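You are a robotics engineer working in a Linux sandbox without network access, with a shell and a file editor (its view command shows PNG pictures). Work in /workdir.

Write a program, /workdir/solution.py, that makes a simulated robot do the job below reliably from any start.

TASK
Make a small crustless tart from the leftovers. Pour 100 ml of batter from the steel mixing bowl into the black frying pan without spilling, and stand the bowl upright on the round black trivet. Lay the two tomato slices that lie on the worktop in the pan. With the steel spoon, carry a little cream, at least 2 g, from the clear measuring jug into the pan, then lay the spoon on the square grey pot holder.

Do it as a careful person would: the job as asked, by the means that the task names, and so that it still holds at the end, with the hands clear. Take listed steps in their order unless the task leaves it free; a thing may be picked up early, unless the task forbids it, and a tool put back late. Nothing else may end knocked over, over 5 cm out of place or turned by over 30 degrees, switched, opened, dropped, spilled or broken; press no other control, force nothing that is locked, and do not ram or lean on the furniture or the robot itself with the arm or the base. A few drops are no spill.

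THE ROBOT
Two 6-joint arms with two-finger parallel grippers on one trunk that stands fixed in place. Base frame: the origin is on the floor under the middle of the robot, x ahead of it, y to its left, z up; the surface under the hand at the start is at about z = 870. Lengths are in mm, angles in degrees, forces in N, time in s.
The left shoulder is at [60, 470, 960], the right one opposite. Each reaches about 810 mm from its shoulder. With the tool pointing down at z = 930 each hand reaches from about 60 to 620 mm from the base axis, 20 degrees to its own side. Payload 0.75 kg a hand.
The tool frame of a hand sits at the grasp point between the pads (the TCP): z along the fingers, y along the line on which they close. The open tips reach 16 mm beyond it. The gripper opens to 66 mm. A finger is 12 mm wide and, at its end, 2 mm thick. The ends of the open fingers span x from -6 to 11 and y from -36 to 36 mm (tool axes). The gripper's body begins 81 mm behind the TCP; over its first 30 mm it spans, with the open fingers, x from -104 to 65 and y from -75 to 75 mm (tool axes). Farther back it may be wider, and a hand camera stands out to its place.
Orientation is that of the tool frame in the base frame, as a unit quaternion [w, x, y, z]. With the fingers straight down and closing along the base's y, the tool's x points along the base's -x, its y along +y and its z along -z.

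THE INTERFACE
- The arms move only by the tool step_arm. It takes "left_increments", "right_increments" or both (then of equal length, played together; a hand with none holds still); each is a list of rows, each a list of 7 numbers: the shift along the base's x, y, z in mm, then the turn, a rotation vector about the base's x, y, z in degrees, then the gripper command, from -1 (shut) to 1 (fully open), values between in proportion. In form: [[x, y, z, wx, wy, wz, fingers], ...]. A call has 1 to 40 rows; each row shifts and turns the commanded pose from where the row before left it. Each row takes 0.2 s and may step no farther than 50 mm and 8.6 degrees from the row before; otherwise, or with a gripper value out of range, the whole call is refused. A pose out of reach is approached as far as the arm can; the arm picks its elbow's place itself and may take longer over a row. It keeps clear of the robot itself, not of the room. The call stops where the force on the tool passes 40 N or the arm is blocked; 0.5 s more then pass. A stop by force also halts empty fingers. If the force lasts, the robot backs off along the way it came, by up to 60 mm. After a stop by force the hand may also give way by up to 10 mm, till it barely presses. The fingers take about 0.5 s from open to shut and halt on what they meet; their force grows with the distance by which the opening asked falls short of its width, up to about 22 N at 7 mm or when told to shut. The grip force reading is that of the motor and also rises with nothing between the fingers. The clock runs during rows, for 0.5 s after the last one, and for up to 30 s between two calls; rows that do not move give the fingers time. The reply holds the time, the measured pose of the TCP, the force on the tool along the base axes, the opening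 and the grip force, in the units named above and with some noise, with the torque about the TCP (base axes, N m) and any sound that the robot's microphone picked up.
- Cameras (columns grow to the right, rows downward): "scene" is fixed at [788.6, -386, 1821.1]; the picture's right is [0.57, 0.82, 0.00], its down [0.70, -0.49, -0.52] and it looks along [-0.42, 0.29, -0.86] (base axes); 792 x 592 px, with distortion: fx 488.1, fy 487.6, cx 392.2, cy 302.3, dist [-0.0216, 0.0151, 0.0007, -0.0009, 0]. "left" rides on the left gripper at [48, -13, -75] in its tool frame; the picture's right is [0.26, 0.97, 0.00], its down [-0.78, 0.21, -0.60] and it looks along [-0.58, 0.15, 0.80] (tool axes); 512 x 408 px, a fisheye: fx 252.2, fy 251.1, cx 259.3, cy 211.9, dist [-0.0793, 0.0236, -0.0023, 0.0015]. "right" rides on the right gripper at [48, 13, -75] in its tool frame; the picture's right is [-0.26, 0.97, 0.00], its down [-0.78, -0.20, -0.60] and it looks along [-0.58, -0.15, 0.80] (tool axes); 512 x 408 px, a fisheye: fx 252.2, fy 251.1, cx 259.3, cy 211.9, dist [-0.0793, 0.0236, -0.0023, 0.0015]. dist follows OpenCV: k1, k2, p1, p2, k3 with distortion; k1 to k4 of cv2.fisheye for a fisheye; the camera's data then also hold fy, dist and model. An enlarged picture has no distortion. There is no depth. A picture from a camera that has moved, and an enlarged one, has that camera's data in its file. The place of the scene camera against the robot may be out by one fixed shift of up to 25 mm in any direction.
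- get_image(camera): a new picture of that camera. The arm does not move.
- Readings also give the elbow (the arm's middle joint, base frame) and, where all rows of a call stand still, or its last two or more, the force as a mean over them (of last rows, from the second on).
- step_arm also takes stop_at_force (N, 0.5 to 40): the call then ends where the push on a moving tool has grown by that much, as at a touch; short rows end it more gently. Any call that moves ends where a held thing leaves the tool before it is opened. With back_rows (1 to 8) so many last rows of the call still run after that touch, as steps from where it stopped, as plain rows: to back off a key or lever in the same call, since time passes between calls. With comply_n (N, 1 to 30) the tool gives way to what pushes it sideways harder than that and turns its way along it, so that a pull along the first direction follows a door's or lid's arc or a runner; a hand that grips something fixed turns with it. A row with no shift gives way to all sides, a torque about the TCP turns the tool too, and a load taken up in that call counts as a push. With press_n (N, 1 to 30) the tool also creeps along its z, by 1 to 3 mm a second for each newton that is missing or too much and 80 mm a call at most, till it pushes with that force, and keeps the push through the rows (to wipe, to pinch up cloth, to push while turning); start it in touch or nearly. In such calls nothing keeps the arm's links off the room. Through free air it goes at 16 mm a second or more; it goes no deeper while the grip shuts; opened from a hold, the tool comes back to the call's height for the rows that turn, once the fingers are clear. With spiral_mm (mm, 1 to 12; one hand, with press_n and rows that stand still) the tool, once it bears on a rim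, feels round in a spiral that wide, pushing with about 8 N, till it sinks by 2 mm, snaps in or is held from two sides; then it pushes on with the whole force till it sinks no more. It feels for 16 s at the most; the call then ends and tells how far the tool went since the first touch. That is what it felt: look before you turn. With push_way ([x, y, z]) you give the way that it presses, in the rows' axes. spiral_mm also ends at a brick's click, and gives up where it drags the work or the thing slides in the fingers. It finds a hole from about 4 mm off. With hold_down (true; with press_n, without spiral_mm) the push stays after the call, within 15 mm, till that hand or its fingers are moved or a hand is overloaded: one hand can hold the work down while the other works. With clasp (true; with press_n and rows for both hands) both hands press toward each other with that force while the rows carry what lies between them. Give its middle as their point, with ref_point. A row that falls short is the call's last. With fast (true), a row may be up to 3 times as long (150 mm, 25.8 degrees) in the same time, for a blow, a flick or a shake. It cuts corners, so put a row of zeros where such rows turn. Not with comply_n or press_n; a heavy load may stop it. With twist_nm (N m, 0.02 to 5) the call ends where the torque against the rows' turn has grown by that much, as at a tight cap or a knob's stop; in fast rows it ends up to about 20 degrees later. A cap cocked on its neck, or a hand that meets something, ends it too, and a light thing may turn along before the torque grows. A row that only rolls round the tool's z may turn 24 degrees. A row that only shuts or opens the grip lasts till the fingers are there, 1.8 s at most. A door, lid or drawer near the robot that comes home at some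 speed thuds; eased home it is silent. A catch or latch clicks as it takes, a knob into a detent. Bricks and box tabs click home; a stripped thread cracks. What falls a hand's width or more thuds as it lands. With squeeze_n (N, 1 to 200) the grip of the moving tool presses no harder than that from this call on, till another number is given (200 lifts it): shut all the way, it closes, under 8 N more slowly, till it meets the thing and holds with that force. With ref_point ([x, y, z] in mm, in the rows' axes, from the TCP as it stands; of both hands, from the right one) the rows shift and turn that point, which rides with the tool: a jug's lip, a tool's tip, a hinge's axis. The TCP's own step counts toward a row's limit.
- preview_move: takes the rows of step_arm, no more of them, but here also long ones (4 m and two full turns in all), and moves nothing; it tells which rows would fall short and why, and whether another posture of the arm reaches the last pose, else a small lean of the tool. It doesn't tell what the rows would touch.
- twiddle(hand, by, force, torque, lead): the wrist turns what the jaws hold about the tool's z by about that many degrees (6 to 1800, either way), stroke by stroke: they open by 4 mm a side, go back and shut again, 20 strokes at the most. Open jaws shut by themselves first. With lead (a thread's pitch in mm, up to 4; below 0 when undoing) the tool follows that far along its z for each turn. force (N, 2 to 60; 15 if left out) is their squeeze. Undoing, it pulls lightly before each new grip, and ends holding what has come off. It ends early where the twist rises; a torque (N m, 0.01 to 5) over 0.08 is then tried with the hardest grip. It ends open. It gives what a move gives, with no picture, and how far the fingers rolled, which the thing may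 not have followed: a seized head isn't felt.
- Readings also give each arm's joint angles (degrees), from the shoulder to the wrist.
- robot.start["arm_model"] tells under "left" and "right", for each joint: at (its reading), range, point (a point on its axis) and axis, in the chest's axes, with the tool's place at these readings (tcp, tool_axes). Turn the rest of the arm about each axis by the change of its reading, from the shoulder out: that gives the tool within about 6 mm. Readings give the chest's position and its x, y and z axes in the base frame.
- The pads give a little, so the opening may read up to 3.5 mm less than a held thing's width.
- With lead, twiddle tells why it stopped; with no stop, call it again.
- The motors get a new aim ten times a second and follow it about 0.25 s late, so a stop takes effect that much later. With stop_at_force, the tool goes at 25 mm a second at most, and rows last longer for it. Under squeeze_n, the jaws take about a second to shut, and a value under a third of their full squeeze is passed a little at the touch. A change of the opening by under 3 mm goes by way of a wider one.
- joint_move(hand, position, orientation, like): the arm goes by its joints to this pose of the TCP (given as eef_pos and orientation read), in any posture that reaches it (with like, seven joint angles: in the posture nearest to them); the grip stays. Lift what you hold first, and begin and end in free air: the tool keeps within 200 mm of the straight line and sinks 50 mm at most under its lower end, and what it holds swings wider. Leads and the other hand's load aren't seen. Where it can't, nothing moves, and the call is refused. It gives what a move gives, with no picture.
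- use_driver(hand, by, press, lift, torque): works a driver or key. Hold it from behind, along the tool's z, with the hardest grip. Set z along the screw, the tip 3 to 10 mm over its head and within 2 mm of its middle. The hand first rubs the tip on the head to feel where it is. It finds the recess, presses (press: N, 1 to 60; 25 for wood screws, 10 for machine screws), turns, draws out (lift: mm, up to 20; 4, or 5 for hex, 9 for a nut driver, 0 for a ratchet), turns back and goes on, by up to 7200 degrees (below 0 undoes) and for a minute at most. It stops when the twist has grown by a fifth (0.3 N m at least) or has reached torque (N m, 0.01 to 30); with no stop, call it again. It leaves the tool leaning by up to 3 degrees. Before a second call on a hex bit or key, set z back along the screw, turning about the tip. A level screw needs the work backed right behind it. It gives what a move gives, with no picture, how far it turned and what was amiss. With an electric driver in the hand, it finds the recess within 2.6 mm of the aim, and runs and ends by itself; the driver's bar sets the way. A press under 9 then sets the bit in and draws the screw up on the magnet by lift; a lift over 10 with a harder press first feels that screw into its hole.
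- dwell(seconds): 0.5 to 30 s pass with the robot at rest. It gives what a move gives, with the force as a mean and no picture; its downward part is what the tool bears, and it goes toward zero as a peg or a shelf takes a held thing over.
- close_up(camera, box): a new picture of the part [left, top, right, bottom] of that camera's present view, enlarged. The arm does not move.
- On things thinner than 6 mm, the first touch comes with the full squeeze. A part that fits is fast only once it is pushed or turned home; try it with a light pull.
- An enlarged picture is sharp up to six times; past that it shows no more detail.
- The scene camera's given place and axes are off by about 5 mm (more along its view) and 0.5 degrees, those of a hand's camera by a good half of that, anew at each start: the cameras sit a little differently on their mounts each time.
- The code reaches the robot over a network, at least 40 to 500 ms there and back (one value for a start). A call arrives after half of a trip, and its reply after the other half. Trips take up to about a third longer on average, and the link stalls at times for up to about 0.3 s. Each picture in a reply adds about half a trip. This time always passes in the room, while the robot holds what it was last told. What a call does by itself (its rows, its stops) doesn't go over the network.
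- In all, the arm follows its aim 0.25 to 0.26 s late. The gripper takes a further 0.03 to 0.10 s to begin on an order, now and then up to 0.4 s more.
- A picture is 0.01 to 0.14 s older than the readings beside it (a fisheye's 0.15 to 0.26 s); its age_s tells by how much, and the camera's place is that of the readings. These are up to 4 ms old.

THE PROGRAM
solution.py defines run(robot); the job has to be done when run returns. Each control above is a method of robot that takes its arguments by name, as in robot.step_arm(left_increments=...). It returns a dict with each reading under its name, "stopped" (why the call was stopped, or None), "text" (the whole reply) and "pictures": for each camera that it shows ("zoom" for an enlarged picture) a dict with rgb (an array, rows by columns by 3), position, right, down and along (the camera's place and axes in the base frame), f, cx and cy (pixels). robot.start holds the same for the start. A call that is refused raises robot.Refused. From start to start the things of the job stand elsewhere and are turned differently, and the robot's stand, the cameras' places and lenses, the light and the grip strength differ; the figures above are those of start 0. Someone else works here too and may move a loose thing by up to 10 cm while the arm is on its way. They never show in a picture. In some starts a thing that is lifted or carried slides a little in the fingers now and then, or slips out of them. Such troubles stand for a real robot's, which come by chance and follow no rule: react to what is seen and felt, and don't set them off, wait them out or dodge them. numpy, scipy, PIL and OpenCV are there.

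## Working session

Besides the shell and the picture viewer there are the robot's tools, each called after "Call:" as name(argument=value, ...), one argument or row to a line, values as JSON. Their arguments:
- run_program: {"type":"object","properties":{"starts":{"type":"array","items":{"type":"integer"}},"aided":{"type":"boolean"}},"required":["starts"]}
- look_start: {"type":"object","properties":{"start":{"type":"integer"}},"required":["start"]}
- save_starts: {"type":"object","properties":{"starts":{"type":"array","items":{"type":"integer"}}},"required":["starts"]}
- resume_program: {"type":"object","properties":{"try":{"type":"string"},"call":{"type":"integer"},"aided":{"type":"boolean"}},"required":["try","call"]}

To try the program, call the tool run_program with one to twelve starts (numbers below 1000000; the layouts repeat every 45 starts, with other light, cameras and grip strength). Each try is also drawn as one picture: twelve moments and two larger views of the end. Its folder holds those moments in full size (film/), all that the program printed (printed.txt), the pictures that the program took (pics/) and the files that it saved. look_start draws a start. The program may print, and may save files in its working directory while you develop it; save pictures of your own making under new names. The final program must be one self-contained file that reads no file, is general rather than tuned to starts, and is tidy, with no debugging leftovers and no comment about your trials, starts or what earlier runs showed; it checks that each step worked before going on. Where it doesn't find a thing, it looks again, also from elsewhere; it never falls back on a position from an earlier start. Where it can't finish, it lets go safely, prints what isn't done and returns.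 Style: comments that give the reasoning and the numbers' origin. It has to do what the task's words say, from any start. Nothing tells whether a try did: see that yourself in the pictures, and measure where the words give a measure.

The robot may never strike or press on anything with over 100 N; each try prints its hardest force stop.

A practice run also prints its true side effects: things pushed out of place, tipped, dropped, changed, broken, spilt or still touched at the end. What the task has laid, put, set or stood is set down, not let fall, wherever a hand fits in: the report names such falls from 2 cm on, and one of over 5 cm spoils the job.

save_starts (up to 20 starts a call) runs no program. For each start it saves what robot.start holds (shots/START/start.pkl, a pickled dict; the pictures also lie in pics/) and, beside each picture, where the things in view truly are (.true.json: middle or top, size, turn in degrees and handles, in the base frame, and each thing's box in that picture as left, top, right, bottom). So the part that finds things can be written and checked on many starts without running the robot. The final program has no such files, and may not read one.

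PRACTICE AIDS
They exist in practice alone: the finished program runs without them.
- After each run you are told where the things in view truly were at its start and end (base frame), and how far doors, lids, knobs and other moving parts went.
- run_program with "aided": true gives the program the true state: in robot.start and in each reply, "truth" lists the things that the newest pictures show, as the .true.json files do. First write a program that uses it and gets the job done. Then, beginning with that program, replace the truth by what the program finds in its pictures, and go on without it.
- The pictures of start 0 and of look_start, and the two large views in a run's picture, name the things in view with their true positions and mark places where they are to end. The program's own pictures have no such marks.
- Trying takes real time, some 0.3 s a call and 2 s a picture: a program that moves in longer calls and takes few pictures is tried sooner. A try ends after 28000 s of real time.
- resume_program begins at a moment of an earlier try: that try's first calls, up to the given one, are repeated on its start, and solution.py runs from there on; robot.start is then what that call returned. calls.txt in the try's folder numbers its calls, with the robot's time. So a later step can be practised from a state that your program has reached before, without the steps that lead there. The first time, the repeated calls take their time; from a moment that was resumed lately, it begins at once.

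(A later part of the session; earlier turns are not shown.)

Call:
run_program(
  starts=[180,182,185,187,189,193,200,204,207,216,220,224],
  aided=false,
)

```text
start 180: the program ran to its end; ended at 284 s after 183 calls; force stops 0; side effects: none; picture: runs/045_start180/film.png
truly, at the start (base frame, mm): steel mixing bowl middle [363.0, -321.0, 922.0], turned -89.0 degrees; frying pan middle [578.0, -30.0, 913.0], turned 0.0 degrees; trivet middle [600.0, -290.0, 879.0], turned -90.0 degrees; tomato slice middle [286.0, -58.0, 873.0], turned -126.0 degrees; tomato slice middle [261.0, 63.0, 873.0], turned -21.0 degrees; steel spoon middle [344.0, 146.0, 881.0], turned -1.0 degrees; measuring jug middle [440.0, 216.0, 942.0], turned -90.0 degrees; pot holder middle [387.0, 471.0, 876.0], turned -67.0 degrees
truly, at the end (base frame, mm): steel mixing bowl middle [602.0, -293.0, 940.0], turned -96.0 degrees; frying pan middle [578.0, -30.0, 913.0], turned 0.0 degrees; trivet middle [600.0, -290.0, 879.0], turned -90.0 degrees; tomato slice middle [286.0, -58.0, 873.0], turned -126.0 degrees; tomato slice middle [603.0, 251.0, 873.0], turned -23.0 degrees; steel spoon middle [344.0, 146.0, 881.0], turned -1.0 degrees; measuring jug middle [440.0, 216.0, 942.0], turned -90.0 degrees; pot holder middle [387.0, 471.0, 876.0], turned -67.0 degrees
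truly, parts that move: top worktop drawer slides from 0 (shut) to 475 (open) mm: 0 at the start, 0 to 0 on the way, 0 at the end; kitchen scale tare button slides from 0 (shut) to 2 (open) mm: -0 at the start, -0 to -0 on the way, -0 at the end; second worktop drawer slides from 0 (shut) to 475 (open) mm: 0 at the start, 0 to 0 on the way, 0 at the end; right base cupboard door turns from 0 (shut) to 108 (open) degrees: 0 at the start, 0 to 0 on the way, 0 at the end
Poured 103 ml of batter.
Trouble: the slice is not seen in the pan.
ABORT slice

start 182: the program ran to its end; ended at 493 s after 359 calls; force stops 0; side effects: spoon is still touched; picture: runs/045_start182/film.png
truly, at the start (base frame, mm): steel mixing bowl middle [370.0, -386.0, 922.0], turned -99.0 degrees; frying pan middle [578.0, -30.0, 913.0], turned 0.0 degrees; trivet middle [638.0, -287.0, 879.0], turned 174.0 degrees; tomato slice middle [289.0, -156.0, 873.0], turned 103.0 degrees; tomato slice middle [259.0, -4.0, 873.0], turned -34.0 degrees; steel spoon middle [344.0, 146.0, 881.0], turned -1.0 degrees; measuring jug middle [440.0, 216.0, 942.0], turned -90.0 degrees; pot holder middle [320.0, 446.0, 876.0], turned -83.0 degrees
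truly, at the end (base frame, mm): steel mixing bowl middle [638.0, -288.0, 940.0], turned -95.0 degrees; frying pan middle [578.0, -30.0, 913.0], turned 0.0 degrees; trivet middle [638.0, -287.0, 879.0], turned 174.0 degrees; tomato slice middle [491.0, -78.0, 878.0], turned 109.0 degrees; tomato slice middle [437.0, -29.0, 878.0], turned -68.0 degrees; steel spoon middle [266.0, 102.0, 1086.0], turned 36.0 degrees; measuring jug middle [436.0, 214.0, 942.0], turned -96.0 degrees; pot holder middle [320.0, 446.0, 876.0], turned -83.0 degrees
truly, parts that move: top worktop drawer slides from 0 (shut) to 475 (open) mm: 0 at the start, 0 to 0 on the way, 0 at the end; kitchen scale tare button slides from 0 (shut) to 2 (open) mm: -0 at the start, -0 to -0 on the way, -0 at the end; second worktop drawer slides from 0 (shut) to 475 (open) mm: 0 at the start, 0 to 0 on the way, 0 at the end; right base cupboard door turns from 0 (shut) to 108 (open) degrees: 0 at the start, 0 to 0 on the way, 0 at the end
Poured 109 ml of batter.
ABORT watchdog

start 185: the program ran to its end; ended at 479 s after 307 calls; force stops 0; side effects: cream jug tipped; spilled 10 ml or g; cream jug was pushed out of place; spoon is still touched; cream jug is still touched; something was spilt; picture: runs/045_start185/film.png
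truly, at the start (base frame, mm): steel mixing bowl middle [341.0, -356.0, 922.0], turned -173.0 degrees; frying pan middle [578.0, -30.0, 913.0], turned 0.0 degrees; trivet middle [657.0, -291.0, 879.0], turned 177.0 degrees; tomato slice middle [299.0, -108.0, 873.0], turned -146.0 degrees; tomato slice middle [291.0, 10.0, 873.0], turned 74.0 degrees; steel spoon middle [344.0, 146.0, 881.0], turned -1.0 degrees; measuring jug middle [440.0, 216.0, 942.0], turned -90.0 degrees; pot holder middle [353.0, 489.0, 876.0], turned -41.0 degrees
truly, at the end (base frame, mm): steel mixing bowl middle [657.0, -290.0, 940.0], turned -176.0 degrees; frying pan middle [578.0, -30.0, 913.0], turned 0.0 degrees; trivet middle [657.0, -291.0, 879.0], turned 177.0 degrees; tomato slice middle [697.0, -24.0, 873.0], turned 115.0 degrees; tomato slice middle [487.0, 531.0, 873.0], turned 142.0 degrees; steel spoon middle [437.0, -105.0, 982.0], turned 90.0 degrees; measuring jug middle [420.0, 154.0, 950.0], turned -158.0 degrees; pot holder middle [353.0, 489.0, 876.0], turned -41.0 degrees; whisk middle [655.0, -435.0, 897.0], turned 2.0 degrees; clear plastic bowl middle [635.0, -575.0, 906.0], turned -90.0 degrees; kitchen scale middle [380.0, -630.0, 879.0], turned -90.0 degrees; oven glove middle [872.0, -299.0, 884.0], turned -90.0 degrees; glass serving plate middle [850.0, 200.0, 881.0], turned -90.0 degrees
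truly, parts that move: top worktop drawer slides from 0 (shut) to 475 (open) mm: 0 at the start, 0 to 0 on the way, 0 at the end; kitchen scale tare button slides from 0 (shut) to 2 (open) mm: -0 at the start, -0 to -0 on the way, -0 at the end; second worktop drawer slides from 0 (shut) to 475 (open) mm: 0 at the start, 0 to 0 on the way, 0 at the end; right base cupboard door turns from 0 (shut) to 108 (open) degrees: 0 at the start, 0 to 0 on the way, 0 at the end
Poured 111 ml of batter.
ABORT watchdog

start 187: the program ran to its end; ended at 431 s after 323 calls; force stops 0; side effects: cream jug tipped; spilled 6 ml or g; cream jug was pushed out of place; spoon is still touched; cream jug is still touched; something was spilt; picture: runs/045_start187/film.png
truly, at the start (base frame, mm): steel mixing bowl middle [356.0, -361.0, 922.0], turned 175.0 degrees; frying pan middle [578.0, -30.0, 913.0], turned 0.0 degrees; trivet middle [632.0, -287.0, 879.0], turned -178.0 degrees; tomato slice middle [279.0, -130.0, 873.0], turned -102.0 degrees; tomato slice middle [275.0, -29.0, 873.0], turned -86.0 degrees; steel spoon middle [344.0, 146.0, 881.0], turned -1.0 degrees; measuring jug middle [440.0, 216.0, 942.0], turned -90.0 degrees; pot holder middle [378.0, 513.0, 876.0], turned -10.0 degrees
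truly, at the end (base frame, mm): steel mixing bowl middle [634.0, -286.0, 940.0], turned 174.0 degrees; frying pan middle [578.0, -30.0, 913.0], turned 0.0 degrees; trivet middle [632.0, -287.0, 879.0], turned -178.0 degrees; tomato slice middle [597.0, 94.0, 873.0], turned -38.0 degrees; tomato slice middle [716.0, -45.0, 873.0], turned 141.0 degrees; steel spoon middle [437.0, -89.0, 1025.0], turned 85.0 degrees; measuring jug middle [434.0, 166.0, 948.0], turned -163.0 degrees; pot holder middle [378.0, 513.0, 876.0], turned -10.0 degrees; whisk middle [655.0, -435.0, 897.0], turned 2.0 degrees; glass serving plate middle [850.0, 200.0, 881.0], turned -90.0 degrees; tea towel middle [685.0, 512.0, 873.0], its own corners [[518.0, 626.0, 871.0], [520.0, 621.0, 873.0], [527.0, 622.0, 874.0], [532.0, 622.0, 876.0]], 26% lying open
truly, parts that move: top worktop drawer slides from 0 (shut) to 475 (open) mm: 0 at the start, 0 to 0 on the way, 0 at the end; kitchen scale tare button slides from 0 (shut) to 2 (open) mm: -0 at the start, -0 to -0 on the way, -0 at the end; second worktop drawer slides from 0 (shut) to 475 (open) mm: 0 at the start, 0 to 0 on the way, 0 at the end; right base cupboard door turns from 0 (shut) to 108 (open) degrees: 0 at the start, 0 to 0 on the way, 0 at the end
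Poured 100 ml of batter.
ABORT watchdog

start 189: the program ran to its end; ended at 207 s after 135 calls; force stops 0; side effects: mixing bowl is still touched; picture: runs/045_start189/film.png
truly, at the start (base frame, mm): steel mixing bowl middle [343.0, -377.0, 922.0], turned -114.0 degrees; frying pan middle [578.0, -30.0, 913.0], turned 0.0 degrees; trivet middle [600.0, -290.0, 879.0], turned -90.0 degrees; tomato slice middle [274.0, -174.0, 873.0], turned 152.0 degrees; tomato slice middle [267.0, -100.0, 873.0], turned -38.0 degrees; steel spoon middle [344.0, 146.0, 881.0], turned -1.0 degrees; measuring jug middle [440.0, 216.0, 942.0], turned -90.0 degrees; pot holder middle [311.0, 440.0, 876.0], turned -7.0 degrees
truly, at the end (base frame, mm): steel mixing bowl middle [340.0, -375.0, 933.0], turned -110.0 degrees; frying pan middle [578.0, -30.0, 913.0], turned 0.0 degrees; trivet middle [600.0, -290.0, 879.0], turned -90.0 degrees; tomato slice middle [274.0, -174.0, 873.0], turned 152.0 degrees; tomato slice middle [267.0, -100.0, 873.0], turned -38.0 degrees; steel spoon middle [344.0, 146.0, 881.0], turned -1.0 degrees; measuring jug middle [440.0, 216.0, 942.0], turned -90.0 degrees; pot holder middle [311.0, 440.0, 876.0], turned -7.0 degrees; kitchen scale middle [380.0, -630.0, 879.0], turned -90.0 degrees; kitchen scale tare button middle [294.0, -685.0, 889.0], slid to -0.0 (shut 0.0, open 2.0); top worktop drawer middle [468.0, -497.0, 746.0], slid to 0.0 (shut 0.0, open 475.0); whisk middle [655.0, -435.0, 897.0], turned 2.0 degrees; second worktop drawer middle [468.0, -497.0, 610.0], slid to 0.0 (shut 0.0, open 475.0); clear plastic bowl middle [635.0, -575.0, 906.0], turned -90.0 degrees
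truly, parts that move: top worktop drawer slides from 0 (shut) to 475 (open) mm: 0 at the start, 0 to 0 on the way, 0 at the end; kitchen scale tare button slides from 0 (shut) to 2 (open) mm: -0 at the start, -0 to -0 on the way, -0 at the end; second worktop drawer slides from 0 (shut) to 475 (open) mm: 0 at the start, 0 to 0 on the way, 0 at the end
Trouble: the bowl has swung in the fingers.
Trouble: nothing bears the right hand up at [ 243. -410.  943.].
Trouble: nothing bears the right hand up at [ 243. -410.  943.].
Trouble: nothing bears the right hand up at [ 243. -410.  943.].
Not done: pouring the batter; standing the bowl on the trivet; laying the first slice in the pan; laying the second slice in the pan; carrying cream into the pan; laying the spoon on the pot holder; seeing that the tart is whole

start 193: the program ran to its end; ended at 457 s after 306 calls; force stops 0; side effects: cream jug tipped; spilled 9 ml or g; cream jug was pushed out of place; spoon is still touched; cream jug is still touched; tomato slice was dropped, not set down; picture: runs/045_start193/film.png
truly, at the start (base frame, mm): steel mixing bowl middle [357.0, -339.0, 922.0], turned 89.0 degrees; frying pan middle [578.0, -30.0, 913.0], turned 0.0 degrees; trivet middle [600.0, -290.0, 879.0], turned -90.0 degrees; tomato slice middle [261.0, -134.0, 873.0], turned 141.0 degrees; tomato slice middle [281.0, -21.0, 873.0], turned 89.0 degrees; steel spoon middle [344.0, 146.0, 881.0], turned -1.0 degrees; measuring jug middle [440.0, 216.0, 942.0], turned -90.0 degrees; pot holder middle [383.0, 491.0, 876.0], turned -57.0 degrees
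truly, at the end (base frame, mm): steel mixing bowl middle [601.0, -289.0, 940.0], turned 85.0 degrees; frying pan middle [578.0, -30.0, 913.0], turned 0.0 degrees; tomato slice middle [816.0, 250.0, 878.0], turned 67.0 degrees; tomato slice middle [441.0, 5.0, 1004.0], turned -3.0 degrees; steel spoon middle [424.0, -83.0, 1022.0], turned 77.0 degrees; measuring jug middle [467.0, 172.0, 948.0], turned -172.0 degrees; pot holder middle [383.0, 491.0, 876.0], turned -57.0 degrees; whisk middle [655.0, -435.0, 897.0], turned 2.0 degrees; glass serving plate middle [850.0, 200.0, 881.0], turned -90.0 degrees; tea towel middle [685.0, 512.0, 873.0], its own corners [[518.0, 626.0, 871.0], [520.0, 621.0, 873.0], [527.0, 622.0, 874.0], [532.0, 622.0, 876.0]], 26% lying open
truly, parts that move: top worktop drawer slides from 0 (shut) to 475 (open) mm: 0 at the start, 0 to 0 on the way, 0 at the end; kitchen scale tare button slides from 0 (shut) to 2 (open) mm: -0 at the start, -0 to -0 on the way, -0 at the end; second worktop drawer slides from 0 (shut) to 475 (open) mm: 0 at the start, 0 to 0 on the way, 0 at the end; right base cupboard door turns from 0 (shut) to 108 (open) degrees: 0 at the start, 0 to 0 on the way, 0 at the end
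Poured 112 ml of batter.
ABORT watchdog

start 200: the program ran to its end; ended at 307 s after 237 calls; force stops 0; side effects: tomato slice was dropped, not set down; tomato slice was let fall 6 cm into its place; picture: runs/045_start200/film.png
truly, at the start (base frame, mm): steel mixing bowl middle [424.0, -307.0, 922.0], turned -92.0 degrees; frying pan middle [678.0, -30.0, 913.0], turned 0.0 degrees; trivet middle [700.0, -290.0, 879.0], turned -90.0 degrees; tomato slice middle [388.0, -58.0, 873.0], turned -165.0 degrees; tomato slice middle [390.0, 78.0, 873.0], turned 92.0 degrees; steel spoon middle [444.0, 146.0, 881.0], turned -1.0 degrees; measuring jug middle [540.0, 216.0, 942.0], turned -90.0 degrees; pot holder middle [456.0, 501.0, 876.0], turned 18.0 degrees
truly, at the end (base frame, mm): steel mixing bowl middle [700.0, -291.0, 940.0], turned -95.0 degrees; frying pan middle [678.0, -30.0, 913.0], turned 0.0 degrees; trivet middle [700.0, -290.0, 879.0], turned -90.0 degrees; tomato slice middle [388.0, -58.0, 873.0], turned -165.0 degrees; tomato slice middle [574.0, -81.0, 878.0], turned 80.0 degrees; steel spoon middle [444.0, 146.0, 881.0], turned -1.0 degrees; measuring jug middle [540.0, 216.0, 942.0], turned -90.0 degrees; pot holder middle [456.0, 501.0, 876.0], turned 18.0 degrees
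truly, parts that move: top worktop drawer slides from 0 (shut) to 475 (open) mm: 0 at the start, 0 to 0 on the way, 0 at the end; kitchen scale tare button slides from 0 (shut) to 2 (open) mm: -0 at the start, -0 to -0 on the way, -0 at the end; second worktop drawer slides from 0 (shut) to 475 (open) mm: 0 at the start, 0 to 0 on the way, 0 at the end; right base cupboard door turns from 0 (shut) to 108 (open) degrees: 0 at the start, 0 to 0 on the way, 0 at the end
Poured 103 ml of batter.
Trouble: an opening of 19.6 mm is no hold on the tomato slice.
Trouble: the right arm was stopped in row 1 (right hand): the held thing left the tool; the commanded pose is now the measured one.
Trouble: the frying pan can't be found.
Trouble: the frying pan can't be found.
Not done: laying the first slice in the pan; laying the second slice in the pan; carrying cream into the pan; laying the spoon on the pot holder; seeing that the tart is whole

start 204: the program ran to its end; ended at 161 s after 116 calls; force stops 0; side effects: none; picture: runs/045_start204/film.png
truly, at the start (base frame, mm): steel mixing bowl middle [446.0, -357.0, 922.0], turned -60.0 degrees; frying pan middle [678.0, -30.0, 913.0], turned 0.0 degrees; trivet middle [700.0, -290.0, 879.0], turned -90.0 degrees; tomato slice middle [360.0, -87.0, 873.0], turned 70.0 degrees; tomato slice middle [406.0, 6.0, 873.0], turned -162.0 degrees; steel spoon middle [444.0, 146.0, 881.0], turned -1.0 degrees; measuring jug middle [540.0, 216.0, 942.0], turned -90.0 degrees; pot holder middle [465.0, 483.0, 876.0], turned 81.0 degrees
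truly, at the end (base frame, mm): steel mixing bowl middle [700.0, -288.0, 940.0], turned -53.0 degrees; frying pan middle [678.0, -30.0, 913.0], turned 0.0 degrees; trivet middle [700.0, -290.0, 879.0], turned -90.0 degrees; tomato slice middle [360.0, -87.0, 873.0], turned 70.0 degrees; tomato slice middle [406.0, 6.0, 873.0], turned -162.0 degrees; steel spoon middle [444.0, 146.0, 881.0], turned -1.0 degrees; measuring jug middle [540.0, 216.0, 942.0], turned -90.0 degrees; pot holder middle [465.0, 483.0, 876.0], turned 81.0 degrees
truly, parts that move: top worktop drawer slides from 0 (shut) to 475 (open) mm: 0 at the start, 0 to 0 on the way, 0 at the end; kitchen scale tare button slides from 0 (shut) to 2 (open) mm: -0 at the start, -0 to -0 on the way, -0 at the end; second worktop drawer slides from 0 (shut) to 475 (open) mm: 0 at the start, 0 to 0 on the way, 0 at the end
Poured 117 ml of batter.
Trouble: it is out of reach.
Trouble: it is out of reach.
Not done: laying the first slice in the pan; laying the second slice in the pan; carrying cream into the pan; laying the spoon on the pot holder; seeing that the tart is whole

start 207: the program ran to its end; ended at 510 s after 338 calls; force stops 0; side effects: spilled 6 ml or g; cream jug is still touched; spoon was dropped, not set down; something was spilt; steel spoon was let fall 7 cm into its place; picture: runs/045_start207/film.png
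truly, at the start (base frame, mm): steel mixing bowl middle [396.0, -321.0, 922.0], turned 72.0 degrees; frying pan middle [628.0, -30.0, 913.0], turned 0.0 degrees; trivet middle [650.0, -290.0, 879.0], turned -90.0 degrees; tomato slice middle [347.0, -120.0, 873.0], turned 54.0 degrees; tomato slice middle [356.0, 14.0, 873.0], turned 108.0 degrees; steel spoon middle [394.0, 146.0, 881.0], turned -1.0 degrees; measuring jug middle [490.0, 216.0, 942.0], turned -90.0 degrees; pot holder middle [444.0, 431.0, 876.0], turned 76.0 degrees
truly, at the end (base frame, mm): 
truly, parts that move: top worktop drawer slides from 0 (shut) to 475 (open) mm: 0 at the start, 0 to 0 on the way, 0 at the end; kitchen scale tare button slides from 0 (shut) to 2 (open) mm: -0 at the start, -0 to -0 on the way, -0 at the end; second worktop drawer slides from 0 (shut) to 475 (open) mm: 0 at the start, 0 to 0 on the way, 0 at the end; right base cupboard door turns from 0 (shut) to 108 (open) degrees: 0 at the start, 0 to 0 on the way, 0 at the end
Poured 101 ml of batter.
Trouble: the right arm was stopped in row 9 (right hand): the held thing left the tool; the commanded pose is now the measured one.
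ABORT watchdog

start 216: the program ran to its end; ended at 585 s after 427 calls; force stops 0; side effects: cream jug tipped; tomato slice on the floor; cream jug was pushed out of place; cream jug is still touched; spoon was dropped, not set down; steel spoon was let fall 8 cm into its place; picture: runs/045_start216/film.png
truly, at the start (base frame, mm): steel mixing bowl middle [445.0, -365.0, 922.0], turned -96.0 degrees; frying pan middle [678.0, -30.0, 913.0], turned 0.0 degrees; trivet middle [743.0, -295.0, 879.0], turned 91.0 degrees; tomato slice middle [386.0, -69.0, 873.0], turned -147.0 degrees; tomato slice middle [362.0, 14.0, 873.0], turned 22.0 degrees; steel spoon middle [444.0, 146.0, 881.0], turned -1.0 degrees; measuring jug middle [540.0, 216.0, 942.0], turned -90.0 degrees; pot holder middle [471.0, 487.0, 876.0], turned -47.0 degrees
truly, at the end (base frame, mm): steel mixing bowl middle [744.0, -295.0, 940.0], turned -96.0 degrees; frying pan middle [676.0, -32.0, 913.0], turned 0.0 degrees; tomato slice middle [587.0, 19.0, 887.0], turned -88.0 degrees; tomato slice middle [-105.0, -583.0, 3.0], turned 125.0 degrees; steel spoon middle [490.0, -87.0, 913.0], turned 34.0 degrees; measuring jug middle [531.0, 166.0, 952.0], turned -174.0 degrees; pot holder middle [471.0, 487.0, 876.0], turned -47.0 degrees; whisk middle [755.0, -435.0, 897.0], turned 2.0 degrees; glass serving plate middle [950.0, 200.0, 881.0], turned -90.0 degrees; clear plastic bowl middle [735.0, -575.0, 906.0], turned -90.0 degrees
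truly, parts that move: top worktop drawer slides from 0 (shut) to 475 (open) mm: 0 at the start, 0 to 0 on the way, 0 at the end; kitchen scale tare button slides from 0 (shut) to 2 (open) mm: -0 at the start, -0 to -0 on the way, -0 at the end; second worktop drawer slides from 0 (shut) to 475 (open) mm: 0 at the start, 0 to 0 on the way, 0 at the end; right base cupboard door turns from 0 (shut) to 108 (open) degrees: 0 at the start, 0 to 0 on the way, 0 at the end
Poured 101 ml of batter.
Trouble: nothing bears the left hand up at [559. 289. 997.].
Trouble: nothing bears the left hand up at [559. 290. 997.].
Trouble: the right arm was stopped in row 2 (right hand): the held thing left the tool; the commanded pose is now the measured one.
ABORT watchdog

start 220: the program ran to its end; ended at 459 s after 305 calls; force stops 0; side effects: cream jug tipped; tomato slice on the floor; spilled 19 ml or g; cream jug was pushed out of place; tomato slice is still touched; spoon is still touched; picture: runs/045_start220/film.png
truly, at the start (base frame, mm): steel mixing bowl middle [418.0, -249.0, 922.0], turned -1.0 degrees; frying pan middle [628.0, 20.0, 913.0], turned 0.0 degrees; trivet middle [650.0, -240.0, 879.0], turned -90.0 degrees; tomato slice middle [328.0, -58.0, 873.0], turned 170.0 degrees; tomato slice middle [348.0, 130.0, 873.0], turned -95.0 degrees; steel spoon middle [394.0, 196.0, 881.0], turned -1.0 degrees; measuring jug middle [490.0, 266.0, 942.0], turned -90.0 degrees; pot holder middle [372.0, 474.0, 876.0], turned 1.0 degrees
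truly, at the end (base frame, mm): steel mixing bowl middle [650.0, -242.0, 940.0], turned -10.0 degrees; frying pan middle [628.0, 20.0, 913.0], turned 0.0 degrees; steel spoon middle [474.0, -20.0, 1019.0], turned 75.0 degrees; measuring jug middle [521.0, 221.0, 949.0], turned -174.0 degrees; pot holder middle [372.0, 474.0, 876.0], turned 1.0 degrees; whisk middle [705.0, -385.0, 897.0], turned 2.0 degrees; glass serving plate middle [900.0, 250.0, 881.0], turned -90.0 degrees; tea towel middle [735.0, 562.0, 873.0], its own corners [[568.0, 676.0, 871.0], [570.0, 671.0, 873.0], [577.0, 672.0, 874.0], [581.0, 672.0, 876.0]], 26% lying open
truly, parts that move: kitchen scale tare button slides from 0 (shut) to 2 (open) mm: -0 at the start, -0 to -0 on the way, -0 at the end; top worktop drawer slides from 0 (shut) to 475 (open) mm: 0 at the start, 0 to 0 on the way, 0 at the end; second worktop drawer slides from 0 (shut) to 475 (open) mm: 0 at the start, 0 to 0 on the way, 0 at the end; right base cupboard door turns from 0 (shut) to 108 (open) degrees: 0 at the start, 0 to 0 on the way, 0 at the end
Poured 120 ml of batter.
ABORT watchdog

start 224: the program ran to its end; ended at 562 s after 322 calls; force stops 0; side effects: spoon was dropped, not set down; steel spoon was let fall 12 cm into its place; picture: runs/045_start224/film.png
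truly, at the start (base frame, mm): steel mixing bowl middle [418.0, -363.0, 922.0], turned -97.0 degrees; frying pan middle [628.0, -30.0, 913.0], turned 0.0 degrees; trivet middle [650.0, -290.0, 879.0], turned -90.0 degrees; tomato slice middle [325.0, -84.0, 873.0], turned 38.0 degrees; tomato slice middle [314.0, 36.0, 873.0], turned 138.0 degrees; steel spoon middle [394.0, 146.0, 881.0], turned -1.0 degrees; measuring jug middle [490.0, 216.0, 942.0], turned -90.0 degrees; pot holder middle [450.0, 477.0, 876.0], turned 70.0 degrees
truly, at the end (base frame, mm): steel mixing bowl middle [653.0, -289.0, 940.0], turned -95.0 degrees; frying pan middle [627.0, -31.0, 913.0], turned 0.0 degrees; trivet middle [650.0, -290.0, 879.0], turned -90.0 degrees; tomato slice middle [551.0, -93.0, 878.0], turned 39.0 degrees; tomato slice middle [484.0, -22.0, 878.0], turned 90.0 degrees; steel spoon middle [413.0, -110.0, 919.0], turned 20.0 degrees; measuring jug middle [486.0, 216.0, 942.0], turned -95.0 degrees; pot holder middle [450.0, 477.0, 876.0], turned 70.0 degrees
truly, parts that move: top worktop drawer slides from 0 (shut) to 475 (open) mm: 0 at the start, 0 to 0 on the way, 0 at the end; kitchen scale tare button slides from 0 (shut) to 2 (open) mm: -0 at the start, -0 to -0 on the way, -0 at the end; second worktop drawer slides from 0 (shut) to 475 (open) mm: 0 at the start, 0 to 0 on the way, 0 at the end; right base cupboard door turns from 0 (shut) to 108 (open) degrees: 0 at the start, 0 to 0 on the way, 0 at the end
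Poured 97 ml of batter.
Trouble: the right arm was stopped in row 5 (right hand): the held thing left the tool; the commanded pose is now the measured one.
Trouble: it is out of reach.
Trouble: it is out of reach.
Not done: carrying cream into the pan; laying the spoon on the pot holder; seeing that the tart is whole
```

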